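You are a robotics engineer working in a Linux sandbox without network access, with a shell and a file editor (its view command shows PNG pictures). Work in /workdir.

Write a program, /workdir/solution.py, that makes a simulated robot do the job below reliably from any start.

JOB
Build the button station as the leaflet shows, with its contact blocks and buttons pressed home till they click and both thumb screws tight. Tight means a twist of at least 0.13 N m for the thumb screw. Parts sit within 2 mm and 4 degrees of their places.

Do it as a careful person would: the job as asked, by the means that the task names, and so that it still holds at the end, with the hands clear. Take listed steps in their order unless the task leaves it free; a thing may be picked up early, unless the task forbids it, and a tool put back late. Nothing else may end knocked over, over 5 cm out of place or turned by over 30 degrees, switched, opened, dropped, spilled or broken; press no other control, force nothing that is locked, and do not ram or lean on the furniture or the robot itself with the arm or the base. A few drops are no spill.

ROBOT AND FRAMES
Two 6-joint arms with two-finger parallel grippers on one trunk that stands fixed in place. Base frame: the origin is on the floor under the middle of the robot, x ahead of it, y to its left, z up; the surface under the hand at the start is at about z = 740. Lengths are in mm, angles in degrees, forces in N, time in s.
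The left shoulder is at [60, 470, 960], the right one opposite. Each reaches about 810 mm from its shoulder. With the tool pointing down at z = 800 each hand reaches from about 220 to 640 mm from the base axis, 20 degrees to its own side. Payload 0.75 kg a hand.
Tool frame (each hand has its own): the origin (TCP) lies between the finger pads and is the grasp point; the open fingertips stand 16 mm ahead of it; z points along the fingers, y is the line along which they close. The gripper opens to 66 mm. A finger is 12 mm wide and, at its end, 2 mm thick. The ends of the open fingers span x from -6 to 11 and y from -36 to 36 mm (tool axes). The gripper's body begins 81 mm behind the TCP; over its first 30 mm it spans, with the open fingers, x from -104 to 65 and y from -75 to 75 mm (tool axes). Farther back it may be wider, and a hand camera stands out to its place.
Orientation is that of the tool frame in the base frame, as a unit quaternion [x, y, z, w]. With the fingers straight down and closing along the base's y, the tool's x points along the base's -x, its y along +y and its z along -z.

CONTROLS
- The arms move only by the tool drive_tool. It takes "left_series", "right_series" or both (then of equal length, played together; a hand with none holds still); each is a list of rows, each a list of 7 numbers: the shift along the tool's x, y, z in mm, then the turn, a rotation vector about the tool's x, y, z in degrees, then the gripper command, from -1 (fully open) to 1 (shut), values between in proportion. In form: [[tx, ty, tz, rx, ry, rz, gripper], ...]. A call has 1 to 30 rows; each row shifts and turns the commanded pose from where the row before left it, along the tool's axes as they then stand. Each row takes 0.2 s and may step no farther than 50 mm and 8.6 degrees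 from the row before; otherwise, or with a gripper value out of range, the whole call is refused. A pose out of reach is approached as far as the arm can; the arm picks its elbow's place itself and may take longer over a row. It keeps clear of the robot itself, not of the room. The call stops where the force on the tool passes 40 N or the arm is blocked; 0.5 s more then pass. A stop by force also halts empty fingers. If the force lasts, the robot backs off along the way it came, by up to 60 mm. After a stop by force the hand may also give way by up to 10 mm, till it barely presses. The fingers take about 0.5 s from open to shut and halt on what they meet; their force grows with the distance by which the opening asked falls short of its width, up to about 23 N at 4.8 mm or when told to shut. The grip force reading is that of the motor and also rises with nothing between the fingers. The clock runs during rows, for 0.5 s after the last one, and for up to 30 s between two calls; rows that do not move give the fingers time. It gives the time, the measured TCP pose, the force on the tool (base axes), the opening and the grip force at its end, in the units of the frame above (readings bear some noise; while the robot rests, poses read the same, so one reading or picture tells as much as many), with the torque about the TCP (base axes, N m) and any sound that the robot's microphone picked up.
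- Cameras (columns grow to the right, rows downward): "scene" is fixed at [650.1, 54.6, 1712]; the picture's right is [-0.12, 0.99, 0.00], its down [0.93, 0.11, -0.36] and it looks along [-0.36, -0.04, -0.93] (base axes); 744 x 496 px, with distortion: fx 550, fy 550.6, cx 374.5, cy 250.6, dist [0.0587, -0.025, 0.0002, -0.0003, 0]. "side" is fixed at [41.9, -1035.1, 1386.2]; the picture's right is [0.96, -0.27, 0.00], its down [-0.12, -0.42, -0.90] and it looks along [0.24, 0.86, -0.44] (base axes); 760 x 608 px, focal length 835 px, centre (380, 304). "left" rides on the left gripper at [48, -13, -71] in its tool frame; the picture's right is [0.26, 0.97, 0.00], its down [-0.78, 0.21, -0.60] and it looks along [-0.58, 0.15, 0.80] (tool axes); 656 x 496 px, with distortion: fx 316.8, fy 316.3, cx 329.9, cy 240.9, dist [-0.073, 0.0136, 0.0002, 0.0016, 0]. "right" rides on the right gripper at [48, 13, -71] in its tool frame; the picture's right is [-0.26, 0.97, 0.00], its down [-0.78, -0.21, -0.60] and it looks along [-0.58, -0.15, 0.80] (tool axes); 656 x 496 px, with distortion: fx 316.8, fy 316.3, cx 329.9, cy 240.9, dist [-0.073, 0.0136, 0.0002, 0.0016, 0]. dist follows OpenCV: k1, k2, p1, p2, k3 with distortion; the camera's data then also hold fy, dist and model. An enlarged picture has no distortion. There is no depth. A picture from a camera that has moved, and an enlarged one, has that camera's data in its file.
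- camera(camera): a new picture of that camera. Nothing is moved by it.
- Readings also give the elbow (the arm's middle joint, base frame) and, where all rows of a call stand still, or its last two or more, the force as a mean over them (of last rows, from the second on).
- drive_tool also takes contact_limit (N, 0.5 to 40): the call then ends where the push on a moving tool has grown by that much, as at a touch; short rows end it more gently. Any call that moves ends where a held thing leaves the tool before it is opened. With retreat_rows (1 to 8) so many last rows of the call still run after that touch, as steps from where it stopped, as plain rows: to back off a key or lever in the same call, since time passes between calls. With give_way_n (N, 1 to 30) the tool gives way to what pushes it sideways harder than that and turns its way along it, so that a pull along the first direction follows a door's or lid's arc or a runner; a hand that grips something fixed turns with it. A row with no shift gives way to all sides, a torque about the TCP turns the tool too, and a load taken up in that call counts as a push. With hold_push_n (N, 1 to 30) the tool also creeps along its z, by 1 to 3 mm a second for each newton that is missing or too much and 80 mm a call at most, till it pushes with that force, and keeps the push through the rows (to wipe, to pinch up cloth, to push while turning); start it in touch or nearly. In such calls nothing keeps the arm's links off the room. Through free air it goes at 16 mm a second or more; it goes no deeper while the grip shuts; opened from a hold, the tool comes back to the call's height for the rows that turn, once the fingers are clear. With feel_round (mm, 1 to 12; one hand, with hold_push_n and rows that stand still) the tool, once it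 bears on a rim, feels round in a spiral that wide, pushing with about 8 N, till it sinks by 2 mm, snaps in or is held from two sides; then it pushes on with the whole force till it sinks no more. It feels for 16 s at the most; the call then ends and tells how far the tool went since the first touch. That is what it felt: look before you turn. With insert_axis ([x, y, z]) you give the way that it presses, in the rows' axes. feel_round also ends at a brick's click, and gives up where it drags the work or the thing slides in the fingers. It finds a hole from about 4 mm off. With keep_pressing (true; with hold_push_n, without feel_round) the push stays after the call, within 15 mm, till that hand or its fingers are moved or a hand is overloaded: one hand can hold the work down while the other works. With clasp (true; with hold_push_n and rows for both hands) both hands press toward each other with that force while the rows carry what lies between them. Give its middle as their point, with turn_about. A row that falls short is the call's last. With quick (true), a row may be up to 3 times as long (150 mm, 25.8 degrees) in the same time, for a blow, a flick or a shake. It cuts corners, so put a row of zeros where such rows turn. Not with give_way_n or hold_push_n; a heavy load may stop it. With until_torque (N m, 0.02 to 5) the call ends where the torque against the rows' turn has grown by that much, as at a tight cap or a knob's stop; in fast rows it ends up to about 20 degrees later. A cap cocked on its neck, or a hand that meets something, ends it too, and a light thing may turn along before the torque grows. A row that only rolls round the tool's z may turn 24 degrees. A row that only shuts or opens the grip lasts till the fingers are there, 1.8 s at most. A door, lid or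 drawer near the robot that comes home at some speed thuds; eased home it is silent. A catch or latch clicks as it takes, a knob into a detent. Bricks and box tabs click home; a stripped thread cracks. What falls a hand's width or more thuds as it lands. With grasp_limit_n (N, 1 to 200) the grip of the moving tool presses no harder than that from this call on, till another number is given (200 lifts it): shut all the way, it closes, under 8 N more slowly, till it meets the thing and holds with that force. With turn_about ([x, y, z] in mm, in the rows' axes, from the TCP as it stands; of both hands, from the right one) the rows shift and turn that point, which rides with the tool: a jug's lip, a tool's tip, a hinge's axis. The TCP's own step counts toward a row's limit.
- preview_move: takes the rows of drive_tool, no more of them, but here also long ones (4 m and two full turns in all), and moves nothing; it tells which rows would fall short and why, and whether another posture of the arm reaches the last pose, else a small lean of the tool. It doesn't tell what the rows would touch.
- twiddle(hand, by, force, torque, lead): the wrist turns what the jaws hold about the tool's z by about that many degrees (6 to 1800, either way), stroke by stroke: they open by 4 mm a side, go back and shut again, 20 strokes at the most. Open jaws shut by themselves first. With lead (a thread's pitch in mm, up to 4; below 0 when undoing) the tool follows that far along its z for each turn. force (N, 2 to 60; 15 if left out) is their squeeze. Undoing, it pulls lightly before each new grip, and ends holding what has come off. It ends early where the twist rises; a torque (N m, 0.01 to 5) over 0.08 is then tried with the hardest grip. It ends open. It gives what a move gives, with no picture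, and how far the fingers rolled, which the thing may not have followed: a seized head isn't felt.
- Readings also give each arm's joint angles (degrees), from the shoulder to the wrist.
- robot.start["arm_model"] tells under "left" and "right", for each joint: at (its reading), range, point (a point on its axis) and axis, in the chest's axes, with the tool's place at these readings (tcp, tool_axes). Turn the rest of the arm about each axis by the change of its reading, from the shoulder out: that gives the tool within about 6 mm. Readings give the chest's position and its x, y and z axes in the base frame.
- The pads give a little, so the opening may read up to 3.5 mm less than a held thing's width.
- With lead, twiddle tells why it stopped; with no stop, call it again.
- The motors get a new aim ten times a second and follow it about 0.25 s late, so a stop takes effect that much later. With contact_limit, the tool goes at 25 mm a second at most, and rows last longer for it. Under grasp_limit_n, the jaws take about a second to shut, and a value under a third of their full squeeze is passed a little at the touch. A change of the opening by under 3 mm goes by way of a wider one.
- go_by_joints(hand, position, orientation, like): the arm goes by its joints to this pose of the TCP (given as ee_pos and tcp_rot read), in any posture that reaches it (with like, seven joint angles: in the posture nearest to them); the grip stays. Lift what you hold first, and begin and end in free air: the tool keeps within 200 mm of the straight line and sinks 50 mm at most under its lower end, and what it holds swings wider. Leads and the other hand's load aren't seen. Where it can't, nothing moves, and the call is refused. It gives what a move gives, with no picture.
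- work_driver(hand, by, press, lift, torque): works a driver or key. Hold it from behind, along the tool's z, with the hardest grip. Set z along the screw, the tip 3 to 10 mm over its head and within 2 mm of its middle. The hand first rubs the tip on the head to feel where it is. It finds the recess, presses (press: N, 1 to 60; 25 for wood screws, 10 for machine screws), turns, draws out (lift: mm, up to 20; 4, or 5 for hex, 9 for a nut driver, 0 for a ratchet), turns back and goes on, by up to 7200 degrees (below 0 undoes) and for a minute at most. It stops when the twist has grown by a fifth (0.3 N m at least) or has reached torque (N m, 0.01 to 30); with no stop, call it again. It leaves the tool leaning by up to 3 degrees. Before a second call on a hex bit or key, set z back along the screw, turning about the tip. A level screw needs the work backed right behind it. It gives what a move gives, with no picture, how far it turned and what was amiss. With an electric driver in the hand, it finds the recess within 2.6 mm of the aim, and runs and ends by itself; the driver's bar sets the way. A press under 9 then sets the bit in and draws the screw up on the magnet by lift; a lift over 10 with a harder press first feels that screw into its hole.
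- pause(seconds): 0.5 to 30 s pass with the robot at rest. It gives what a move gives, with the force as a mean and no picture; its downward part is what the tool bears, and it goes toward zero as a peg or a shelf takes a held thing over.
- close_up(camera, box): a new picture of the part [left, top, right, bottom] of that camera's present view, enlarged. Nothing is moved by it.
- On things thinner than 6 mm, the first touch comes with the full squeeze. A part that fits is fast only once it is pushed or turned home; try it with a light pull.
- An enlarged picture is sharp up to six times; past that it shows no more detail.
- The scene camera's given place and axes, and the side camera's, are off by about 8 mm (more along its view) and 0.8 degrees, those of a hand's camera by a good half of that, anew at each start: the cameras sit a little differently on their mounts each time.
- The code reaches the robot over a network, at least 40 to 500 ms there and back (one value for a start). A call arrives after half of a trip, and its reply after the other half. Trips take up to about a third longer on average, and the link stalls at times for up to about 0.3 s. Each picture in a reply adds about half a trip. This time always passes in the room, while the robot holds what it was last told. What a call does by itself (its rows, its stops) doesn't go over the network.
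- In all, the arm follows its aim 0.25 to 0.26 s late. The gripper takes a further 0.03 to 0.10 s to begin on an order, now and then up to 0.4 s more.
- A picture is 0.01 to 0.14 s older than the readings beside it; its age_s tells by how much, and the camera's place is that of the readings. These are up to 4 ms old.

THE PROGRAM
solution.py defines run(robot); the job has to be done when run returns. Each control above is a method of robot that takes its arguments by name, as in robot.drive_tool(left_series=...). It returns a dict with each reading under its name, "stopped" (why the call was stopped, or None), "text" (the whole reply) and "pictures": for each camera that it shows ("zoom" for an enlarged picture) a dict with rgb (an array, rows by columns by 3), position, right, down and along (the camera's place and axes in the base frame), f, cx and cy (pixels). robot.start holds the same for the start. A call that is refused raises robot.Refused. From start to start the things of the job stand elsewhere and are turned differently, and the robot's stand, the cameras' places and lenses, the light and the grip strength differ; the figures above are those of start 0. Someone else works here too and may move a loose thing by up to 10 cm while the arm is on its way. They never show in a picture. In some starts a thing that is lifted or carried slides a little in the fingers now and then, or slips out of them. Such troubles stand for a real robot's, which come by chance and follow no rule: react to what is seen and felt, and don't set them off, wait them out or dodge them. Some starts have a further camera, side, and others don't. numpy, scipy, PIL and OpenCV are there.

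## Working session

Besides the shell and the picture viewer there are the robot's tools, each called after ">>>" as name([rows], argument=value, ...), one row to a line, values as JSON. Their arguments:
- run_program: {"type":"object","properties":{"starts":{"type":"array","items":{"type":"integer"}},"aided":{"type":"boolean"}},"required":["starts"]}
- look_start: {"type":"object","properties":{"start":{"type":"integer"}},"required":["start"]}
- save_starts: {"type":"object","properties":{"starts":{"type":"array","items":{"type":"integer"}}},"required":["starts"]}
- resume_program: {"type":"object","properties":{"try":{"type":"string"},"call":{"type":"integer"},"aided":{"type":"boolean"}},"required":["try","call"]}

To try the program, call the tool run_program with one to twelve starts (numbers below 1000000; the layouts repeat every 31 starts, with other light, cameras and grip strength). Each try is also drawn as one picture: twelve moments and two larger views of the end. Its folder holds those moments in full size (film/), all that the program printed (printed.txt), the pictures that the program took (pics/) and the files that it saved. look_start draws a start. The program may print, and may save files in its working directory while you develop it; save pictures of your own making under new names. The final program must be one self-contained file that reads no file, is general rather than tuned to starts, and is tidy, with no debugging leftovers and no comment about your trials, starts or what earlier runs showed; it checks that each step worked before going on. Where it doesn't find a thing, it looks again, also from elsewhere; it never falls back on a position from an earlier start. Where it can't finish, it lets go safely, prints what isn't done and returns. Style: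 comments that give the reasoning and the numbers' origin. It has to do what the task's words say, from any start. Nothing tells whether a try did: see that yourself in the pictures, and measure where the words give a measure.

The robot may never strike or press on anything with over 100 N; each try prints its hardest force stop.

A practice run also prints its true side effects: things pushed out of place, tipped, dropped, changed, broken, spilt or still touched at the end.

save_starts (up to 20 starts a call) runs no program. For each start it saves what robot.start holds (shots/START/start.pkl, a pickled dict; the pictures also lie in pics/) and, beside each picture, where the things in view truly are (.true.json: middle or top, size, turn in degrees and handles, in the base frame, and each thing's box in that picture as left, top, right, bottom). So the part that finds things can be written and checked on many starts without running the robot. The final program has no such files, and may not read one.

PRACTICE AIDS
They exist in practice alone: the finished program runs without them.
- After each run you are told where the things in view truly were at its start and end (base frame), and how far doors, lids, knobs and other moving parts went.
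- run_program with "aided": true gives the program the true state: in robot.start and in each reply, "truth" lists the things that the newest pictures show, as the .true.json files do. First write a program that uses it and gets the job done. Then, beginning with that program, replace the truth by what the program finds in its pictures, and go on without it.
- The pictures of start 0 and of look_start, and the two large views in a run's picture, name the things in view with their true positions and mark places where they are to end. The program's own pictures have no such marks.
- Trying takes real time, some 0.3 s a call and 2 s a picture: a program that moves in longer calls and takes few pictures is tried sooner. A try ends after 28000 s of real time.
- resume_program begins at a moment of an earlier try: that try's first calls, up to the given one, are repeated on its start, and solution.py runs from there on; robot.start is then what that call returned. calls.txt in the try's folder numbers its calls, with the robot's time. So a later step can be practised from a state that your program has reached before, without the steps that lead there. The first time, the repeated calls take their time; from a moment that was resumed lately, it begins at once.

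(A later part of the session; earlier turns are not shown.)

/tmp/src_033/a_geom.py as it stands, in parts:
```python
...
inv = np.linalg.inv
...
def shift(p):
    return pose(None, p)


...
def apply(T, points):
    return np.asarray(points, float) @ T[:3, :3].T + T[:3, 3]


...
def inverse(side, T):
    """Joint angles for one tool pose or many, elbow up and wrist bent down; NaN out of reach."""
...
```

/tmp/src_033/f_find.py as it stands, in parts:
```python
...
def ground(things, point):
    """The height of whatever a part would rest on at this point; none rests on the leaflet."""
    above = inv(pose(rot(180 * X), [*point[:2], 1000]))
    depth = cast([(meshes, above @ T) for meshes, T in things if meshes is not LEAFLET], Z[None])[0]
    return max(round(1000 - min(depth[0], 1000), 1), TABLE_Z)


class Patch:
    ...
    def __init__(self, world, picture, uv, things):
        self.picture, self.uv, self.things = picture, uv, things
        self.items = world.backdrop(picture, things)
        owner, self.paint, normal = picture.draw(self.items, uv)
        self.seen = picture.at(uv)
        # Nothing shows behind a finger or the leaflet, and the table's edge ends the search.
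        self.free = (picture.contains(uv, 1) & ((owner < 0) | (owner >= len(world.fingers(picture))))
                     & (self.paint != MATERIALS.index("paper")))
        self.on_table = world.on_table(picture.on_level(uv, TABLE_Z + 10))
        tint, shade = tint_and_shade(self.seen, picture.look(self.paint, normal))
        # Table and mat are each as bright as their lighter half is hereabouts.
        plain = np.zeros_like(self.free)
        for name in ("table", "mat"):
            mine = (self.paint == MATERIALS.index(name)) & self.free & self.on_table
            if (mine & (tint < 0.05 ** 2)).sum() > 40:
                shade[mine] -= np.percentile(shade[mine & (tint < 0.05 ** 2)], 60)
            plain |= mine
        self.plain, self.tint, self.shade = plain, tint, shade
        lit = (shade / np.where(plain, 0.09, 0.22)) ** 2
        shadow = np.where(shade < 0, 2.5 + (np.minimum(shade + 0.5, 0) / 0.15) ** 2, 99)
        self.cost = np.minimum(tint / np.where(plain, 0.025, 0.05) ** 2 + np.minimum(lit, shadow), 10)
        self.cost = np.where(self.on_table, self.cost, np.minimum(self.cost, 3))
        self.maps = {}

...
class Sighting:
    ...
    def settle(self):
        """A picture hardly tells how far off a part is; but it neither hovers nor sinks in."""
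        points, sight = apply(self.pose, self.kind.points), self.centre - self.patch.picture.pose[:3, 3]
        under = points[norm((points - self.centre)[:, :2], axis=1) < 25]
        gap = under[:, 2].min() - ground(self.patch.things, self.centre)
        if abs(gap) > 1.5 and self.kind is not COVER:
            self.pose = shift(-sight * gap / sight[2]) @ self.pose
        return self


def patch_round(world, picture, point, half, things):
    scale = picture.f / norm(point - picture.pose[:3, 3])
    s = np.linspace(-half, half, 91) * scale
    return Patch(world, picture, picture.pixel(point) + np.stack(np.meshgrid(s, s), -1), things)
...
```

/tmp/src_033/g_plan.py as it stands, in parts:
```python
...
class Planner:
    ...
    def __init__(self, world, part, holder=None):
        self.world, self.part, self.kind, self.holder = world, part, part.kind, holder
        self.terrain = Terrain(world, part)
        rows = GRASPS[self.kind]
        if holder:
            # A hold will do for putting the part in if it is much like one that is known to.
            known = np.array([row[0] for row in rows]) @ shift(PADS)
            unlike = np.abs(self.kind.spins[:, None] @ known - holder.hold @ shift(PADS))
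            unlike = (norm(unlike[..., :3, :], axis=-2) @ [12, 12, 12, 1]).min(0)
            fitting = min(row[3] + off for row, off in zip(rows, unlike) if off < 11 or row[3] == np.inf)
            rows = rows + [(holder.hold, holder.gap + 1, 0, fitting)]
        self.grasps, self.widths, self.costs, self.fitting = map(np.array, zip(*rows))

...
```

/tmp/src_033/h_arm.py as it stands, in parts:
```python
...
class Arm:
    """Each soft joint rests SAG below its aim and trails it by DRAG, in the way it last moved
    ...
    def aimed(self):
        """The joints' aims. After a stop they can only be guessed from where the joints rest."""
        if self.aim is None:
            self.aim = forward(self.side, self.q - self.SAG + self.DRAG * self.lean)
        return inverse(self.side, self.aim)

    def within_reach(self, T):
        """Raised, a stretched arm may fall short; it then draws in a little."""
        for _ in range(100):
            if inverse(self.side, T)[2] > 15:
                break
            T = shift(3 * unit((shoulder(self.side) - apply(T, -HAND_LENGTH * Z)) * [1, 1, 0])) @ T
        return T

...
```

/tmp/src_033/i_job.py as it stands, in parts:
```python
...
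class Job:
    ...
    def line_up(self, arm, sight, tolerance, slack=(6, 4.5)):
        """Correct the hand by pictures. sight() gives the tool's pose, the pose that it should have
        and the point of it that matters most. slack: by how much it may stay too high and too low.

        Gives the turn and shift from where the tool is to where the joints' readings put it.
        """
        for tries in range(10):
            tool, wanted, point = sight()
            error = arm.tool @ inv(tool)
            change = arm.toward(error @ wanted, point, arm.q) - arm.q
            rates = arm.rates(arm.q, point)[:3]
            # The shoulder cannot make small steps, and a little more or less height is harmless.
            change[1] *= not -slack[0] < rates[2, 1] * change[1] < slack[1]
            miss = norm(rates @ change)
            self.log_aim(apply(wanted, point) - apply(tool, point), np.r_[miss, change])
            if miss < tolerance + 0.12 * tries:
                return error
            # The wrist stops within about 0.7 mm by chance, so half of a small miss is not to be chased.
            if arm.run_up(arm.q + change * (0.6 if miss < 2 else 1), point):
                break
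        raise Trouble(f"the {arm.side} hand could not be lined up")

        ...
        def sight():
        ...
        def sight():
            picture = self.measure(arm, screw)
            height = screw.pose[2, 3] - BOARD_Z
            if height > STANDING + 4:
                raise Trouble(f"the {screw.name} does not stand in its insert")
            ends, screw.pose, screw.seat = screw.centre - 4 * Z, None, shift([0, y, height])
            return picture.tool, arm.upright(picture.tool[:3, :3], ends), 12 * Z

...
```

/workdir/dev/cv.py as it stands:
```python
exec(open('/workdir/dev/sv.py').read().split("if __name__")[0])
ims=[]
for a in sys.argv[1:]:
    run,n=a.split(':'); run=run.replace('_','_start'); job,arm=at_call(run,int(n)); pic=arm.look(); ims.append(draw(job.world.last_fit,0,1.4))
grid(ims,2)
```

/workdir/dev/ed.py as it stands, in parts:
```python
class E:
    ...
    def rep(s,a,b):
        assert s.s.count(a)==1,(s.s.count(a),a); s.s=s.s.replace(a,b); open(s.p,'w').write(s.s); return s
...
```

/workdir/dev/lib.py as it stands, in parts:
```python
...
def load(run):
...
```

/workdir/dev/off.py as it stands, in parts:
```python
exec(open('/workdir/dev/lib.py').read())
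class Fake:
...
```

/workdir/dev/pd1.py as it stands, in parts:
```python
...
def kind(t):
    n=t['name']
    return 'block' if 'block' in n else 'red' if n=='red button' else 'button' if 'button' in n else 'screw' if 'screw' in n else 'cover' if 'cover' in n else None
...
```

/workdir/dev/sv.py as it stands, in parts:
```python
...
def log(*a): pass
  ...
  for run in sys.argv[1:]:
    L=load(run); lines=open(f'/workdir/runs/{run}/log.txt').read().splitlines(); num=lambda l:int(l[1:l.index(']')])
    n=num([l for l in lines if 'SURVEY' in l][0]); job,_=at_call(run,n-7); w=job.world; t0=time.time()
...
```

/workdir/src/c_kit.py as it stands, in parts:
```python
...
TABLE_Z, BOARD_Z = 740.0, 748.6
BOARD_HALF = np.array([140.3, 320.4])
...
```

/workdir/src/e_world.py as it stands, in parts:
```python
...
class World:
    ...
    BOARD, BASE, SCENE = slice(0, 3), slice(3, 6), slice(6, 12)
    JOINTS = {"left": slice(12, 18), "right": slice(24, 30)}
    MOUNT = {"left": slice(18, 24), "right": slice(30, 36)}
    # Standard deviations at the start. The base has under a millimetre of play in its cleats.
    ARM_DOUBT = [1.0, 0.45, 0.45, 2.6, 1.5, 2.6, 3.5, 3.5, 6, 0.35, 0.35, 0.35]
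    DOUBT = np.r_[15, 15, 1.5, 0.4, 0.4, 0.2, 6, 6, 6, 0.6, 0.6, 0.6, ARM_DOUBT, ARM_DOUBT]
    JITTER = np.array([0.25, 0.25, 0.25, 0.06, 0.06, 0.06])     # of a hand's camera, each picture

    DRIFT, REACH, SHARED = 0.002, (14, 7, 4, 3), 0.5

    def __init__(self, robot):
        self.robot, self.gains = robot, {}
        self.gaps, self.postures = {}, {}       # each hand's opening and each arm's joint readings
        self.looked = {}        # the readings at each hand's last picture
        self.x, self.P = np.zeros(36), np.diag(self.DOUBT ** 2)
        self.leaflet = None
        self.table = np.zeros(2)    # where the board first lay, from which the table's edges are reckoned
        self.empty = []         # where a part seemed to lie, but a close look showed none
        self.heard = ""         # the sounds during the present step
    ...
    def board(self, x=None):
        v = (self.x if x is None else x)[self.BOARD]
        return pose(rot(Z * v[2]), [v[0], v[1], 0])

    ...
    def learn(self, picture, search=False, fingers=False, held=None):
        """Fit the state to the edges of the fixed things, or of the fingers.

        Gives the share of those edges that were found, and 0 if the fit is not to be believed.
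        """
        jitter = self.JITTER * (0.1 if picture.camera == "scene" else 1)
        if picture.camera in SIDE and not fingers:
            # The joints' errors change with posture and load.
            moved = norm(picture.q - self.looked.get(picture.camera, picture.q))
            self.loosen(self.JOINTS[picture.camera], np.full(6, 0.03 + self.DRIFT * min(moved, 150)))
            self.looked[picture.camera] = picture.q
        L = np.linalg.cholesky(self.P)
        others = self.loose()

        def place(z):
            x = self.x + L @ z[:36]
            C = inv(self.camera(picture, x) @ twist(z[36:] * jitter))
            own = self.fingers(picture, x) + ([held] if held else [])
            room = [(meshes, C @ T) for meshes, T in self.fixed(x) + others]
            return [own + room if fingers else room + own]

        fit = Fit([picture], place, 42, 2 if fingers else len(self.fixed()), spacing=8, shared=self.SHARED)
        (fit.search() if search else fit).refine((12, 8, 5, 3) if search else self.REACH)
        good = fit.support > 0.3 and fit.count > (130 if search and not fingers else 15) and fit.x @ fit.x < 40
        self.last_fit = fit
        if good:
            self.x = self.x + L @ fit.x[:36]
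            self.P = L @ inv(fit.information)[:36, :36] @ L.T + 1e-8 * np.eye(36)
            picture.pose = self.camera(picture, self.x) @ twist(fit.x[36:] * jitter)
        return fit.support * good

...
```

View /workdir/view/a.png

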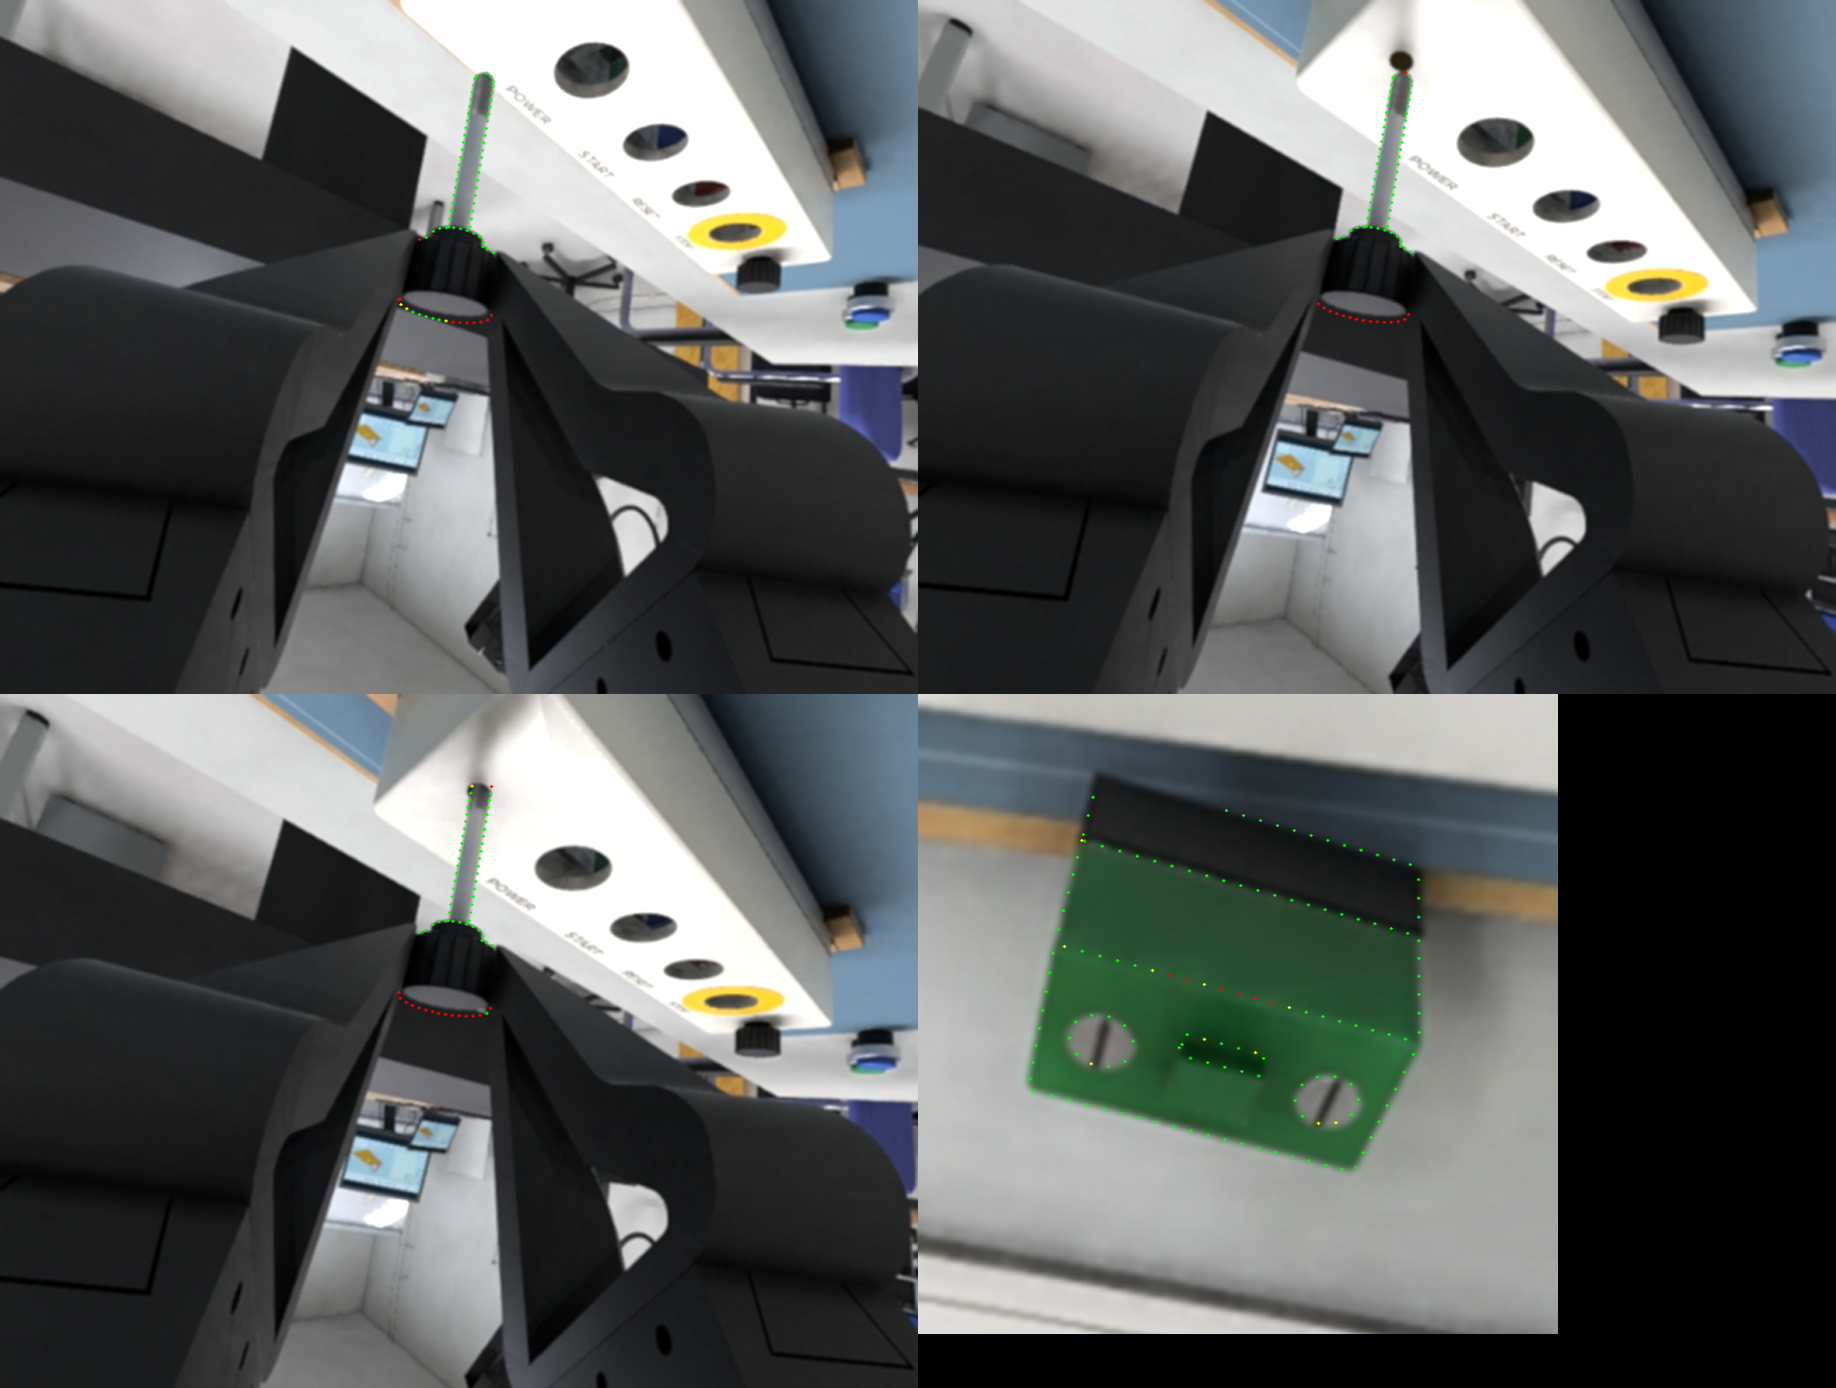

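```bash
cd /workdir; export OMP_NUM_THREADS=1; python - <<'EOF'
exec(open('/workdir/dev/ed.py').read())
f=E('src/f_find.py')
f.rep('''    return max(round(1000 - min(depth[0], 1000), 1), TABLE_Z)
''','''    # The board's border is too narrow to bear a part that does not rest on the mat as well.
    return TABLE_Z if depth[0] > 999 - TABLE_Z else max(round(1000 - depth[0], 1), BOARD_Z)
''')
f.rep('''            self.pose = shift(-sight * gap / sight[2]) @ self.pose
        return self
''','''            self.pose = shift(-sight * gap / sight[2]) @ self.pose
        # One that overhangs the board's edge looks much like one on the table that reaches into it.
        local = apply(inv(self.patch.board) @ self.pose, self.kind.points)
        if (np.abs(local) < [*(BOARD_HALF - 2.5), BOARD_Z - 5]).all(1).any():
            self.score *= 0.85
        return self
''')
f.rep('''        self.picture, self.uv, self.things = picture, uv, things
''','''        self.picture, self.uv, self.things, self.board = picture, uv, things, world.board()
''')
E('src/g_plan.py').rep('''            fitting = min(row[3] + off for row, off in zip(rows, unlike) if off < 11 or row[3] == np.inf)
''','''            fitting = min(row[3] + off if off < 11 else np.inf for row, off in zip(rows, unlike))
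''')
EOF
cat > /tmp/t.py <<'EOF'
exec(open('/workdir/dev/lib.py').read())
v=[]
for d in sorted(glob.glob('/workdir/runs/03[23]_*')):
    lines=open(d+'/log.txt').read().splitlines(); num=lambda l:int(l[1:l.index(']')])
    for n in {num(l) for l in lines if '] aim ' in l}:
        s=pickle.load(open(f'{d}/snap/{n}.pkl','rb'))
        for side,a in s['arms'].items():
            if not a['parked'] and a['aim'] is not None: v.append((d[-3:],n,(a['q']-inverse(side,a['aim'])-Arm.SAG+Arm.DRAG*a['lean'])))
e=np.array([x[2] for x in v if x[0] not in ('236','237','223','241')]); print(len(e)); print(np.percentile(e,[0,.2,1,10,50,90,99,100],axis=0))
for k in ('236','237','223'): print(k,[(x[1],round(float(x[2][1]),1)) for x in sorted(v,key=lambda x:x[1]) if x[0]==k and x[2][1]<-.8])
EOF
python /tmp/t.py; time (python dev/sv.py 033_start227 033_start220 033_start241 033_start244 032_start187 > /tmp/k0.txt 2>&1 & python dev/sv.py 033_start222 033_start223 033_start237 033_start225 033_start217 > /tmp/k1.txt 2>&1; wait); cat /tmp/k0.txt /tmp/k1.txt | cut -c1-250
```

```text
1330
[[-0.4  -1.   -1.94 -1.1  -1.06 -0.93]
 [-0.4  -0.67 -1.84 -0.91 -0.91 -0.85]
 [-0.34 -0.53 -1.44 -0.52 -0.76 -0.7 ]
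 [-0.16 -0.31 -0.61 -0.27 -0.37 -0.38]
 [ 0.03  0.04  0.1  -0.02  0.03 -0.  ]
 [ 0.21  0.55  0.49  0.33  0.54  0.33]
 [ 0.4   1.22  1.08  0.71  1.13  0.67]
 [ 0.65  1.57  1.51  1.01  1.68  1.32]]
236 [(164, -0.9), (166, -1.8), (168, -2.6), (170, -3.5), (192, -1.9)]
237 [(266, -1.3), (268, -1.4), (326, -0.9), (328, -1.8), (330, -2.9), (332, -3.7), (334, -4.4), (336, -4.8), (360, -1.3), (362, -2.2)]
223 [(257, -1.2), (259, -2.0), (261, -1.6), (263, -1.5), (265, -2.3), (267, -3.4)]
033_start227 survey [] 20
    547 blue button ([-6.2, -0.5, 0.3], 0, 0)
   rms [2.09 1.33 0.58 0.78]
033_start220 survey [] 20
    100 blue contact block ([0.4, -4.0, 1.0], 0, 21)
   rms [0.71 1.29 0.47 0.73]
033_start241 survey [] 17
    161 red contact block []
    251 cover ([4.7, 3.7, 5.9], 1, 0)
   rms [1.76 1.54 1.55 2.  ]
033_start244 survey [] 18
   rms [1.48 0.78 0.42 1.62]
032_start187 survey [('blue button', False)] 23
   rms [0.11 0.39 0.29 0.21]
033_start222 survey [] 31
    62 white contact block []
   rms [1.37 0.75 0.46 0.59]
033_start223 survey [] 33
    227 cover ([6.0, -2.0, 9.9], 1, 0)
   rms [2.09 0.93 3.16 1.14]
033_start237 survey [('green button', False)] 34
    350 cover ([8.6, -5.3, 8.3], 2, 0)
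    375 cover ([8.3, -15.1, 27.8], 4, 0)
    405 cover ([21.3, -44.6, 28.0], 4, 0)
    444 cover []
    447 cover ([-32.9, -62.5, 12.1], 8, 5)
    450 cover []
    453 cover ([20.3, -128.5, 15.1], 11, 0)
    456 cover ([38.7, -90.9, -1.2], 0, 0)
    464 cover ([1.0, -89.2, 22.8], 9, 0)
    467 cover ([-26.0, -70.0, 13.1], 9, 0)
    470 cover []
    473 cover ([-14.3, -55.5, 18.2], 10, 0)
    476 cover []
    479 cover ([-0.5, -94.0, 18.3], 7, 0)
   rms [14.97 52.78 12.96  5.25]
033_start225 survey [] 19
    119 cover []
   rms [2.22 1.36 0.46 0.28]
033_start217 survey [] 34
    81 red contact block ([-3.1, 2.6, 0.6], 4, 0)
   rms [1.35 1.1  0.41 1.34]
real	4m38.869s
user	9m2.014s
sys	0m1.571s
```

```bash
cd /workdir; export OMP_NUM_THREADS=1; for a in 241:161 222:62 225:119 227:547 217:81; do r=${a%:*}; n=${a#*:}; echo "-- $a"; awk -F'[][]' -v n=$n '$2>=n-1 && $2<=n+6' runs/033_start$r/log.txt | cut -c1-210 | head -7; done; cat dev/ex.py
```

```text
-- 241:161
[161] learn right  0.6897853875796626 sup 0.69 n 490 chi 4.6 moved [-0.4 -0.   1.1 -0.3  0.2 -0.1] board [ 452.7 -127.6    0.1   -0.1    0.     0.2] 0.4s
[161] found red contact block [] None
[161] MOVE red contact block   right final 3.3 w 17.8 tilt 10 10 at [431.  27. 777.]  cpu 189
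[163] learn right  0.6513368597368916 sup 0.65 n 705 chi 3.0 moved [ 0.1 -0.1 -0.2  0.1  0.   0.2] board [ 451.9 -127.8   -0.    -0.1    0.1    0.2] 0.5s
[163] found red contact block [('red', 250, 0.74, 5), ('red', 249, 0.74, 5), ('red', 190, 0.41, 1)] [-1.  -0.1  1.9]
[163] MOVE red contact block checked  right final 5.0 w 17.8 tilt 12 15 at [431.  27. 778.]  cpu 191
[167] take off [-0.1 -0.6  1.4  0.4 -0.9 -0.2]
-- 222:62
[62] learn left  0.5912777953070506 sup 0.59 n 566 chi 3.6 moved [-1.  -1.3  0.8  0.1  0.1  0.3] board [453.5  20.7   0.1  -0.   -0.   -0.1] 0.4s
[62] found white contact block [] None
[62] MOVE white contact block   left final 0.4 w 17.8 tilt 5 5 at [391. 233. 777.]  cpu 77
[64] learn left  0.6614218984046539 sup 0.66 n 494 chi 0.9 moved [-0.3  0.  -0.2 -0.  -0.  -0. ] board [453.6  20.6   0.2  -0.    0.   -0.2] 0.5s
[64] found white contact block [('white', 323, 0.77, 1), ('white', 317, 0.75, 0), ('white', 304, 0.79, 1)] [0.  0.2 0.1]
[64] MOVE white contact block checked  left final 0.4 w 17.8 tilt 5 5 at [390. 235. 778.]  cpu 79
[68] take off [ 1.5 -1.2  0.3  1.3  0.3 -0. ]
-- 225:119
[119] learn left  0.633740789806846 sup 0.63 n 638 chi 9.2 moved [-0.   0.2 -4.   0.1 -0.6 -0.4] board [450.2  24.2  -0.3  -0.9   0.7   0.2] 0.4s
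[119] found cover [('cover', 2809, 0.81, 0)] [-35.2  -3.6   1. ]
[119] MOVE cover checked  left final 2.8 w 58 tilt 10 10 at [491.  39. 783.]  cpu 76
[123] take off [ 2.1 -1.3 -3.7 -0.1 -0.4 -0.1]
[124] take off [-1.3  1.8  3.9 -1.2 -1.   0.2]
-- 227:547
[547] learn right  0.7690399474334231 sup 0.77 n 218 chi 5.4 moved [-0.3 -1.9 -3.1 -0.  -0.4 -0.2] board [454.2 110.8  -0.5   0.2  -0.4  -0.4] 0.3s
[547] found blue button [('blue', 202, 0.74, 0), ('blue', 202, 0.74, 0)] [-4.5 -1.7  0.2]
[547] MOVE blue button checked  right final 8.8 w 28.8 tilt 20 20 at [ 382. -218.  770.]  cpu 177
[551] take off [ 0.7  0.3 -0.9 -0.4 -0.4 -0.3]
-- 217:81
[81] learn left  0.7397811206578521 sup 0.74 n 352 chi 6.3 moved [-0.4  0.7 -6.5  0.2 -0.1 -0.2] board [406.1 -34.1  -0.9  -0.5   0.3  -0. ] 0.3s
[81] found red contact block [('red', 282, 0.74, 4), ('red', 282, 0.74, 4), ('red', 258, 0.58, 0)] [-0.3  0.3  1.3]
[81] MOVE red contact block checked  left stage 11.0 w 17.8 tilt 4 0 at [517. 199. 779.] ([236.0, 0.0], 0) cpu 84
[85] take off [ 0.6 -0.1  2.4 -0.6  0.2  0.4]
[86] take off [-0.2 -0.1 -0.1 -0.9  0.1 -0.3]
# usage: ex.py run:call ...  (replays close looks and draws them)
exec(open('/workdir/dev/sv.py').read().split("if __name__")[0])
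def replay(run,n):
    L=load(run); l=[l for l in open(f'/workdir/runs/{run}/log.txt') if l.startswith(f'[{n}] found')][0]
    job,arm=at_call(run,n); w=job.world; part=[p for p in w.parts if p.name in l][0]
    corr=boardpose(L[n],L)@inv(w.board()); pic=arm.look()
    F=identify(w,pic,part.centre,[part.kind],w.fixed()+w.loose(but=part),14,(part.colour,part.pose))
    v=versus(w,part.kind,part.colour,part.pose,L[n]['r']['truth'],corr)
    return pic,part,F,v,(F and versus(w,part.kind,part.colour,F[0].pose,L[n]['r']['truth'],corr))
if __name__=='__main__':
    ims=[]
    for a in sys.argv[1:]:
        run,n=a.split(':'); run=run[:3]+'_start'+run[4:]; pic,part,F,v,v2=replay(run,int(n))
        print(a,part.name,'expected off',v and (v[0].round().tolist(),round(v[1]),v[2]),[(f.colour,round(f.score),round(f.area/40),round(f.support,2),round(tiltof(f.pose))) for f in F[:2]])
        c=(pic.pixel(part.centre)*2).astype(int); im=draw(F[0].fit,0,2) if F and hasattr(F[0].fit,'detail') else cv2.resize(bgr(pic.rgb),None,fx=2,fy=2)
        im=cv2.copyMakeBorder(im,140,140,140,140,0); im=im[c[1]:c[1]+280,c[0]:c[0]+280].copy(); cv2.putText(im,a,(3,14),0,.5,(0,0,255)); ims.append(im)
    grid(ims,5)
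```

```bash
cd /workdir; export OMP_NUM_THREADS=1; python - <<'EOF'
exec(open('/workdir/dev/ed.py').read())
E('src/h_arm.py').rep('''    def within_reach(self, T):''','''    def held_up(self):
        """Whether the hand rests on something. Friction alone keeps the shoulder a degree short at most."""
        return (self.aimed() + self.SAG - self.DRAG * self.lean - self.q)[1] > 1.4

    def within_reach(self, T):''')
E('src/i_job.py').rep('''(0.6 if miss < 2 else 1), point):''','''(0.6 if miss < 2 else 1), point) or arm.held_up():''')
w=E('src/e_world.py')
w.rep('''
    DRIFT, REACH, SHARED = 0.002, (14, 7, 4, 3), 0.5
''','')
w.rep('''            # The joints' errors change with posture and load.
''','''            # The joints' errors change with posture and load, the more the farther the arm has gone.
''').rep('0.03 + self.DRIFT * min(moved, 150)','0.03 + 0.001 * min(moved, 150)').rep('shared=self.SHARED','shared=0.5').rep('else self.REACH)','else (14, 7, 4, 3))')
EOF
bash dev/mk.sh dev/recorder.py dev/devkit.py dev/full.py; rm -rf /tmp/src_034; cp -r src /tmp/src_034; python dev/cv.py 033_236:118 && python dev/pl1.py 19
```

```text
2408 solution.py
19 l0 l0 l0 l0 | l3 | r8 l5 | r2 R r1 r9 l3 | 7
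```

>>> run_program(starts=[236,237,223,241,221,224,231,232,233,234,235,239], aided=true)

```text
start 236: the program ran to its end; ended at 915 s after 601 calls; force stops 0; side effects: none; picture: runs/034_start236/film.png
truly, at the start (base frame, mm): station cover middle [530.0, 70.0, 767.0], turned -90.0 degrees; white contact block middle [331.0, 145.0, 764.0], turned 30.0 degrees; green contact block middle [467.0, 448.0, 755.0], turned 56.0 degrees; blue contact block middle [559.0, 369.0, 764.0], turned -42.0 degrees; red contact block middle [279.0, 201.0, 755.0], turned -12.0 degrees; white button middle [482.0, -194.0, 763.0], turned -13.0 degrees; green button middle [431.0, -218.0, 763.0], turned -130.0 degrees; blue button middle [292.0, -242.0, 754.0], turned 83.0 degrees; red button middle [383.0, -320.0, 758.0], turned -7.0 degrees; thumb screw middle [420.0, 325.0, 759.0], turned 27.0 degrees; thumb screw middle [538.0, -199.0, 759.0], turned -157.0 degrees; station base middle [395.0, 79.0, 760.0], turned -90.0 degrees; station kit board middle [455.0, 70.0, 767.0], turned -90.0 degrees; button station leaflet middle [780.0, 132.0, 873.0], turned -80.0 degrees
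truly, at the end (base frame, mm): station cover middle [395.0, 69.0, 783.0], turned -90.0 degrees; white contact block middle [395.0, 132.0, 768.0], turned 90.0 degrees; green contact block middle [395.0, 90.0, 768.0], turned -90.0 degrees; blue contact block middle [395.0, 48.0, 768.0], turned -90.0 degrees; red contact block middle [395.0, 6.0, 768.0], turned 90.0 degrees; white button middle [395.0, 132.0, 801.0], turned -167.0 degrees; green button middle [395.0, 90.0, 801.0], turned 153.0 degrees; blue button middle [395.0, 48.0, 801.0], turned -39.0 degrees; red button middle [395.0, 6.0, 805.0], turned 176.0 degrees; thumb screw middle [395.0, 170.0, 788.0], turned 9.0 degrees; thumb screw middle [395.0, -32.0, 788.0], turned 57.0 degrees
The button station is built.

start 237: the program ran to its end; ended at 1409 s after 669 calls; force stops 0; side effects: none; picture: runs/034_start237/film.png
truly, at the start (base frame, mm): station cover middle [588.0, 40.0, 767.0], turned 109.0 degrees; white contact block middle [615.0, 361.0, 755.0], turned -18.0 degrees; green contact block middle [593.0, 252.0, 764.0], turned 62.0 degrees; blue contact block middle [333.0, 140.0, 749.0], turned 114.0 degrees; red contact block middle [422.0, 422.0, 755.0], turned -120.0 degrees; white button middle [463.0, -372.0, 754.0], turned -141.0 degrees; green button middle [313.0, -217.0, 754.0], turned -127.0 degrees; blue button middle [473.0, -225.0, 763.0], turned -23.0 degrees; red button middle [459.0, -290.0, 767.0], turned 121.0 degrees; thumb screw middle [526.0, 288.0, 759.0], turned -161.0 degrees; thumb screw middle [605.0, -274.0, 760.0], turned 17.0 degrees; station base middle [445.0, 29.0, 760.0], turned -90.0 degrees; station kit board middle [505.0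, 20.0, 767.0], turned -90.0 degrees
truly, at the end (base frame, mm): station cover middle [444.0, 20.0, 783.0], turned -90.0 degrees; white contact block middle [444.0, 83.0, 768.0], turned 89.0 degrees; green contact block middle [444.0, 41.0, 768.0], turned 90.0 degrees; blue contact block middle [444.0, -1.0, 768.0], turned -90.0 degrees; red contact block middle [444.0, -43.0, 768.0], turned -91.0 degrees; white button middle [444.0, 83.0, 801.0], turned -83.0 degrees; green button middle [444.0, 41.0, 801.0], turned -50.0 degrees; blue button middle [444.0, -1.0, 801.0], turned -57.0 degrees; red button middle [444.0, -43.0, 805.0], turned -66.0 degrees; thumb screw middle [444.0, 121.0, 788.0], turned -100.0 degrees; thumb screw middle [444.0, -81.0, 788.0], turned 133.0 degrees
The button station is built.

start 223: the program ran to its end; ended at 1127 s after 643 calls; force stops 0; side effects: none; picture: runs/034_start223/film.png
truly, at the start (base frame, mm): station cover middle [530.0, 20.0, 767.0], turned -90.0 degrees; white contact block middle [278.0, 231.0, 749.0], turned 8.0 degrees; green contact block middle [306.0, 173.0, 762.0], turned 63.0 degrees; blue contact block middle [427.0, 395.0, 755.0], turned 22.0 degrees; red contact block middle [282.0, 50.0, 749.0], turned -77.0 degrees; white button middle [569.0, -267.0, 763.0], turned -54.0 degrees; green button middle [457.0, 24.0, 763.0], turned -159.0 degrees; blue button middle [353.0, -272.0, 763.0], turned 135.0 degrees; red button middle [377.0, -165.0, 767.0], turned 8.0 degrees; thumb screw middle [528.0, 286.0, 759.0], turned 158.0 degrees; thumb screw middle [462.0, -18.0, 759.0], turned -12.0 degrees; station base middle [395.0, 29.0, 760.0], turned -90.0 degrees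; station kit board middle [455.0, 20.0, 767.0], turned -90.0 degrees
truly, at the end (base frame, mm): station cover middle [394.0, 20.0, 783.0], turned -90.0 degrees; white contact block middle [394.0, 83.0, 768.0], turned 90.0 degrees; green contact block middle [394.0, 41.0, 768.0], turned 90.0 degrees; blue contact block middle [394.0, -1.0, 768.0], turned -90.0 degrees; red contact block middle [394.0, -43.0, 768.0], turned -90.0 degrees; white button middle [394.0, 83.0, 801.0], turned -2.0 degrees; green button middle [394.0, 41.0, 801.0], turned 68.0 degrees; blue button middle [394.0, -1.0, 801.0], turned -177.0 degrees; red button middle [395.0, -43.0, 805.0], turned 44.0 degrees; thumb screw middle [394.0, 121.0, 788.0], turned -141.0 degrees; thumb screw middle [394.0, -81.0, 788.0], turned 158.0 degrees
The button station is built.

start 241: the program ran to its end; ended at 1268 s after 680 calls; force stops 0; side effects: none; picture: runs/034_start241/film.png
truly, at the start (base frame, mm): station cover middle [530.0, -130.0, 767.0], turned -90.0 degrees; white contact block middle [617.0, -110.0, 749.0], turned 180.0 degrees; green contact block middle [529.0, 228.0, 755.0], turned 117.0 degrees; blue contact block middle [422.0, 168.0, 764.0], turned -101.0 degrees; red contact block middle [614.0, 72.0, 760.0], turned -87.0 degrees; white button middle [459.0, -316.0, 763.0], turned -176.0 degrees; green button middle [571.0, -375.0, 763.0], turned 101.0 degrees; blue button middle [323.0, -434.0, 763.0], turned -13.0 degrees; red button middle [323.0, -277.0, 767.0], turned -83.0 degrees; thumb screw middle [457.0, -78.0, 759.0], turned 53.0 degrees; thumb screw middle [365.0, -328.0, 759.0], turned 83.0 degrees; station base middle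 [395.0, -121.0, 760.0], turned -90.0 degrees; station kit board middle [455.0, -130.0, 767.0], turned -90.0 degrees; button station leaflet middle [782.0, -108.0, 873.0], turned -85.0 degrees
truly, at the end (base frame, mm): station cover middle [394.0, -131.0, 783.0], turned -90.0 degrees; white contact block middle [394.0, -68.0, 768.0], turned 90.0 degrees; green contact block middle [394.0, -110.0, 768.0], turned 90.0 degrees; blue contact block middle [394.0, -152.0, 768.0], turned 90.0 degrees; red contact block middle [394.0, -194.0, 768.0], turned 90.0 degrees; white button middle [394.0, -68.0, 801.0], turned 121.0 degrees; green button middle [394.0, -110.0, 801.0], turned 15.0 degrees; blue button middle [394.0, -152.0, 801.0], turned -96.0 degrees; red button middle [394.0, -194.0, 805.0], turned -151.0 degrees; thumb screw middle [395.0, -30.0, 788.0], turned 14.0 degrees; thumb screw middle [394.0, -232.0, 788.0], turned 110.0 degrees
The button station is built.

start 221: the program ran to its end; ended at 1050 s after 614 calls; force stops 0; side effects: none; picture: runs/034_start221/film.png
truly, at the start (base frame, mm): station cover middle [530.0, -80.0, 767.0], turned -90.0 degrees; white contact block middle [297.0, 178.0, 760.0], turned 75.0 degrees; green contact block middle [319.0, 303.0, 755.0], turned -7.0 degrees; blue contact block middle [589.0, -48.0, 764.0], turned -139.0 degrees; red contact block middle [547.0, 130.0, 764.0], turned -179.0 degrees; white button middle [289.0, -115.0, 754.0], turned -47.0 degrees; green button middle [378.0, -394.0, 763.0], turned 80.0 degrees; blue button middle [318.0, -302.0, 763.0], turned -83.0 degrees; red button middle [392.0, -478.0, 758.0], turned -18.0 degrees; thumb screw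 middle [444.0, 313.0, 747.0], turned 78.0 degrees; thumb screw middle [568.0, -367.0, 756.0], turned -88.0 degrees; station base middle [395.0, -71.0, 760.0], turned -90.0 degrees; station kit board middle [455.0, -80.0, 767.0], turned -90.0 degrees; button station leaflet middle [766.0, -12.0, 873.0], turned -94.0 degrees
truly, at the end (base frame, mm): station cover middle [395.0, -82.0, 783.0], turned -90.0 degrees; white contact block middle [395.0, -19.0, 768.0], turned -90.0 degrees; green contact block middle [395.0, -61.0, 768.0], turned -90.0 degrees; blue contact block middle [395.0, -103.0, 768.0], turned 90.0 degrees; red contact block middle [395.0, -145.0, 768.0], turned 90.0 degrees; white button middle [395.0, -19.0, 801.0], turned -175.0 degrees; green button middle [395.0, -61.0, 801.0], turned -7.0 degrees; blue button middle [395.0, -103.0, 801.0], turned -145.0 degrees; red button middle [395.0, -145.0, 805.0], turned -102.0 degrees; thumb screw middle [395.0, 19.0, 788.0], turned -18.0 degrees; thumb screw middle [394.0, -183.0, 788.0], turned 48.0 degrees
The button station is built.

start 224: the program ran to its end; ended at 1041 s after 584 calls; force stops 0; side effects: none; picture: runs/034_start224/film.png
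truly, at the start (base frame, mm): station cover middle [507.0, -7.0, 767.0], turned -80.0 degrees; white contact block middle [325.0, 14.0, 764.0], turned 123.0 degrees; green contact block middle [333.0, 273.0, 764.0], turned -2.0 degrees; blue contact block middle [385.0, 280.0, 764.0], turned 59.0 degrees; red contact block middle [518.0, 346.0, 755.0], turned 175.0 degrees; white button middle [331.0, -212.0, 763.0], turned 54.0 degrees; green button middle [533.0, -271.0, 763.0], turned 171.0 degrees; blue button middle [546.0, -319.0, 763.0], turned 103.0 degrees; red button middle [490.0, -375.0, 756.0], turned 165.0 degrees; thumb screw middle [600.0, 64.0, 751.0], turned 145.0 degrees; thumb screw middle [401.0, -469.0, 750.0], turned -161.0 degrees; station base middle [395.0, -21.0, 760.0], turned -90.0 degrees; station kit board middle [455.0, -30.0, 767.0], turned -90.0 degrees; button station leaflet middle [758.0, 11.0, 873.0], turned -100.0 degrees
truly, at the end (base frame, mm): station cover middle [396.0, -30.0, 783.0], turned -90.0 degrees; white contact block middle [396.0, 32.0, 768.0], turned 90.0 degrees; green contact block middle [396.0, -10.0, 768.0], turned -90.0 degrees; blue contact block middle [396.0, -52.0, 768.0], turned -89.0 degrees; red contact block middle [396.0, -94.0, 768.0], turned 90.0 degrees; white button middle [396.0, 33.0, 801.0], turned -158.0 degrees; green button middle [396.0, -9.0, 801.0], turned 1.0 degrees; blue button middle [396.0, -51.0, 801.0], turned 20.0 degrees; red button middle [396.0, -93.0, 805.0], turned 107.0 degrees; thumb screw middle [396.0, 70.0, 788.0], turned 20.0 degrees; thumb screw middle [396.0, -132.0, 788.0], turned -169.0 degrees
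The button station is built.

start 231: the program ran to its end; ended at 1094 s after 669 calls; force stops 0; side effects: none; picture: runs/034_start231/film.png
truly, at the start (base frame, mm): station cover middle [510.0, -3.0, 767.0], turned 88.0 degrees; white contact block middle [336.0, -20.0, 764.0], turned -26.0 degrees; green contact block middle [445.0, 325.0, 764.0], turned 121.0 degrees; blue contact block middle [513.0, 237.0, 764.0], turned 161.0 degrees; red contact block middle [349.0, 269.0, 764.0], turned 83.0 degrees; white button middle [591.0, -208.0, 763.0], turned 18.0 degrees; green button middle [320.0, -273.0, 763.0], turned 64.0 degrees; blue button middle [256.0, -146.0, 754.0], turned 45.0 degrees; red button middle [525.0, -249.0, 767.0], turned 101.0 degrees; thumb screw middle [418.0, 384.0, 747.0], turned -76.0 degrees; thumb screw middle [308.0, -361.0, 750.0], turned 104.0 degrees; station base middle [395.0, 29.0, 760.0], turned -90.0 degrees; station kit board middle [455.0, 20.0, 767.0], turned -90.0 degrees
truly, at the end (base frame, mm): station cover middle [394.0, 20.0, 783.0], turned -90.0 degrees; white contact block middle [394.0, 84.0, 768.0], turned -91.0 degrees; green contact block middle [394.0, 42.0, 768.0], turned 90.0 degrees; blue contact block middle [394.0, 0.0, 768.0], turned -90.0 degrees; red contact block middle [394.0, -42.0, 768.0], turned -90.0 degrees; white button middle [395.0, 83.0, 801.0], turned -161.0 degrees; green button middle [394.0, 41.0, 801.0], turned 103.0 degrees; blue button middle [394.0, -1.0, 801.0], turned -144.0 degrees; red button middle [394.0, -43.0, 805.0], turned 3.0 degrees; thumb screw middle [395.0, 122.0, 788.0], turned -20.0 degrees; thumb screw middle [394.0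, -80.0, 788.0], turned 170.0 degrees
The button station is built.

start 232: the program ran to its end; ended at 1001 s after 623 calls; force stops 0; side effects: none; picture: runs/034_start232/film.png
truly, at the start (base frame, mm): station cover middle [443.0, 69.0, 767.0], turned 88.0 degrees; white contact block middle [487.0, 313.0, 764.0], turned 29.0 degrees; green contact block middle [278.0, 244.0, 764.0], turned 98.0 degrees; blue contact block middle [456.0, 430.0, 755.0], turned -99.0 degrees; red contact block middle [280.0, 351.0, 764.0], turned -75.0 degrees; white button middle [436.0, -297.0, 754.0], turned -111.0 degrees; green button middle [368.0, -331.0, 754.0], turned -26.0 degrees; blue button middle [607.0, 4.0, 754.0], turned 130.0 degrees; red button middle [295.0, -304.0, 758.0], turned -176.0 degrees; thumb screw middle [347.0, 311.0, 759.0], turned 158.0 degrees; thumb screw middle [564.0, 108.0, 769.0], turned 64.0 degrees; station base middle [345.0, 79.0, 760.0], turned -90.0 degrees; station kit board middle [405.0, 70.0, 767.0], turned -90.0 degrees; button station leaflet middle [713.0, 73.0, 873.0], turned -83.0 degrees
truly, at the end (base frame, mm): station cover middle [345.0, 71.0, 783.0], turned -90.0 degrees; white contact block middle [345.0, 134.0, 768.0], turned -90.0 degrees; green contact block middle [345.0, 92.0, 768.0], turned 90.0 degrees; blue contact block middle [345.0, 50.0, 768.0], turned -90.0 degrees; red contact block middle [345.0, 8.0, 768.0], turned -90.0 degrees; white button middle [345.0, 134.0, 801.0], turned -90.0 degrees; green button middle [345.0, 92.0, 801.0], turned -76.0 degrees; blue button middle [345.0, 50.0, 801.0], turned -168.0 degrees; red button middle [345.0, 8.0, 805.0],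 turned 87.0 degrees; thumb screw middle [345.0, 172.0, 788.0], turned -117.0 degrees; thumb screw middle [345.0, -30.0, 788.0], turned 0.0 degrees
The button station is built.

start 233: the program ran to its end; ended at 974 s after 586 calls; force stops 0; side effects: none; picture: runs/034_start233/film.png
truly, at the start (base frame, mm): station cover middle [530.0, -30.0, 767.0], turned -90.0 degrees; white contact block middle [303.0, 333.0, 755.0], turned 19.0 degrees; green contact block middle [485.0, 123.0, 764.0], turned -79.0 degrees; blue contact block middle [498.0, 221.0, 764.0], turned 85.0 degrees; red contact block middle [484.0, 168.0, 764.0], turned -135.0 degrees; white button middle [303.0, -238.0, 754.0], turned 176.0 degrees; green button middle [656.0, -291.0, 754.0], turned 84.0 degrees; blue button middle [364.0, -428.0, 754.0], turned 144.0 degrees; red button middle [395.0, -257.0, 767.0], turned -4.0 degrees; thumb screw middle [458.0, 236.0, 759.0], turned -176.0 degrees; thumb screw middle [384.0, -322.0, 759.0], turned 53.0 degrees; station base middle [395.0, -21.0, 760.0], turned -90.0 degrees; station kit board middle [455.0, -30.0, 767.0], turned -90.0 degrees
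truly, at the end (base frame, mm): station cover middle [395.0, -29.0, 783.0], turned -90.0 degrees; white contact block middle [394.0, 34.0, 768.0], turned -90.0 degrees; green contact block middle [394.0, -8.0, 768.0], turned -90.0 degrees; blue contact block middle [394.0, -50.0, 768.0], turned -90.0 degrees; red contact block middle [394.0, -92.0, 768.0], turned -90.0 degrees; white button middle [395.0, 34.0, 801.0], turned 77.0 degrees; green button middle [395.0, -8.0, 801.0], turned 164.0 degrees; blue button middle [395.0, -50.0, 801.0], turned 75.0 degrees; red button middle [395.0, -92.0, 805.0], turned -67.0 degrees; thumb screw middle [394.0, 72.0, 788.0], turned -64.0 degrees; thumb screw middle [394.0, -130.0, 788.0], turned 114.0 degrees
The button station is built.

start 234: the program ran to its end; ended at 1051 s after 602 calls; force stops 0; side effects: none; picture: runs/034_start234/film.png
truly, at the start (base frame, mm): station cover middle [530.0, 20.0, 767.0], turned -90.0 degrees; white contact block middle [295.0, -68.0, 749.0], turned 165.0 degrees; green contact block middle [385.0, 243.0, 764.0], turned -90.0 degrees; blue contact block middle [401.0, 321.0, 764.0], turned 127.0 degrees; red contact block middle [554.0, 284.0, 764.0], turned -178.0 degrees; white button middle [556.0, -262.0, 763.0], turned 58.0 degrees; green button middle [432.0, -262.0, 763.0], turned 165.0 degrees; blue button middle [335.0, -361.0, 754.0], turned -80.0 degrees; red button middle [344.0, -247.0, 767.0], turned 7.0 degrees; thumb screw middle [593.0, -111.0, 751.0], turned 36.0 degrees; thumb screw middle [431.0, -373.0, 747.0], turned 137.0 degrees; station base middle [395.0, 29.0, 760.0], turned -90.0 degrees; station kit board middle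 [455.0, 20.0, 767.0], turned -90.0 degrees
truly, at the end (base frame, mm): station cover middle [393.0, 20.0, 783.0], turned -90.0 degrees; white contact block middle [394.0, 84.0, 768.0], turned 90.0 degrees; green contact block middle [394.0, 42.0, 768.0], turned -90.0 degrees; blue contact block middle [394.0, 0.0, 768.0], turned -90.0 degrees; red contact block middle [393.0, -42.0, 768.0], turned -90.0 degrees; white button middle [393.0, 83.0, 801.0], turned 128.0 degrees; green button middle [393.0, 41.0, 801.0], turned 16.0 degrees; blue button middle [393.0, -1.0, 801.0], turned -60.0 degrees; red button middle [393.0, -43.0, 805.0], turned -8.0 degrees; thumb screw middle [394.0, 122.0, 788.0], turned -56.0 degrees; thumb screw middle [393.0, -80.0, 788.0], turned 138.0 degrees
The button station is built.

start 235: the program ran to its end; ended at 1088 s after 591 calls; force stops 0; side effects: none; picture: runs/034_start235/film.png
truly, at the start (base frame, mm): station cover middle [478.0, -86.0, 767.0], turned -89.0 degrees; white contact block middle [405.0, 154.0, 764.0], turned -99.0 degrees; green contact block middle [562.0, 91.0, 764.0], turned 147.0 degrees; blue contact block middle [357.0, 89.0, 764.0], turned -33.0 degrees; red contact block middle [378.0, 264.0, 755.0], turned -53.0 degrees; white button middle [493.0, -441.0, 763.0], turned -128.0 degrees; green button middle [317.0, -397.0, 763.0], turned 54.0 degrees; blue button middle [583.0, -212.0, 763.0], turned 159.0 degrees; red button middle [303.0, -343.0, 758.0], turned -173.0 degrees; thumb screw middle [337.0, 48.0, 778.0], turned -62.0 degrees; thumb screw middle [328.0, -525.0, 747.0], turned 121.0 degrees; station base middle [395.0, -121.0, 760.0], turned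 -90.0 degrees; station kit board middle [455.0, -130.0, 767.0], turned -90.0 degrees
truly, at the end (base frame, mm): station cover middle [396.0, -130.0, 783.0], turned -90.0 degrees; white contact block middle [396.0, -66.0, 768.0], turned -90.0 degrees; green contact block middle [396.0, -108.0, 768.0], turned -90.0 degrees; blue contact block middle [396.0, -150.0, 768.0], turned -91.0 degrees; red contact block middle [395.0, -192.0, 768.0], turned -90.0 degrees; white button middle [396.0, -67.0, 801.0], turned -173.0 degrees; green button middle [396.0, -109.0, 801.0], turned 16.0 degrees; blue button middle [396.0, -151.0, 801.0], turned 32.0 degrees; red button middle [396.0, -193.0, 805.0], turned 142.0 degrees; thumb screw middle [396.0, -28.0, 788.0], turned 172.0 degrees; thumb screw middle [395.0, -230.0, 788.0], turned 165.0 degrees
The button station is built.

start 239: the program ran to its end; ended at 1091 s after 586 calls; force stops 0; side effects: none; picture: runs/034_start239/film.png
truly, at the start (base frame, mm): station cover middle [530.0, 70.0, 767.0], turned -90.0 degrees; white contact block middle [356.0, 322.0, 764.0], turned -154.0 degrees; green contact block middle [318.0, 158.0, 764.0], turned -12.0 degrees; blue contact block middle [550.0, 379.0, 764.0], turned 2.0 degrees; red contact block middle [283.0, 232.0, 749.0], turned 5.0 degrees; white button middle [366.0, -249.0, 763.0], turned -59.0 degrees; green button middle [575.0, -150.0, 763.0], turned -6.0 degrees; blue button middle [512.0, -117.0, 763.0], turned -9.0 degrees; red button middle [516.0, -183.0, 767.0], turned -41.0 degrees; thumb screw middle [500.0, 253.0, 759.0], turned 11.0 degrees; thumb screw middle [452.0, 98.0, 759.0], turned 19.0 degrees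; station base middle [395.0, 79.0, 760.0], turned -90.0 degrees; station kit board middle [455.0, 70.0, 767.0], turned -90.0 degrees
truly, at the end (base frame, mm): station cover middle [395.0, 69.0, 783.0], turned -90.0 degrees; white contact block middle [395.0, 132.0, 768.0], turned 90.0 degrees; green contact block middle [395.0, 90.0, 768.0], turned -90.0 degrees; blue contact block middle [395.0, 48.0, 768.0], turned -90.0 degrees; red contact block middle [395.0, 6.0, 768.0], turned -90.0 degrees; white button middle [395.0, 132.0, 801.0], turned 66.0 degrees; green button middle [395.0, 90.0, 801.0], turned 15.0 degrees; blue button middle [395.0, 48.0, 801.0], turned 65.0 degrees; red button middle [395.0, 6.0, 805.0], turned 108.0 degrees; thumb screw middle [395.0, 170.0, 788.0], turned 37.0 degrees; thumb screw middle [395.0, -32.0, 788.0], turned 98.0 degrees
The button station is built.
```

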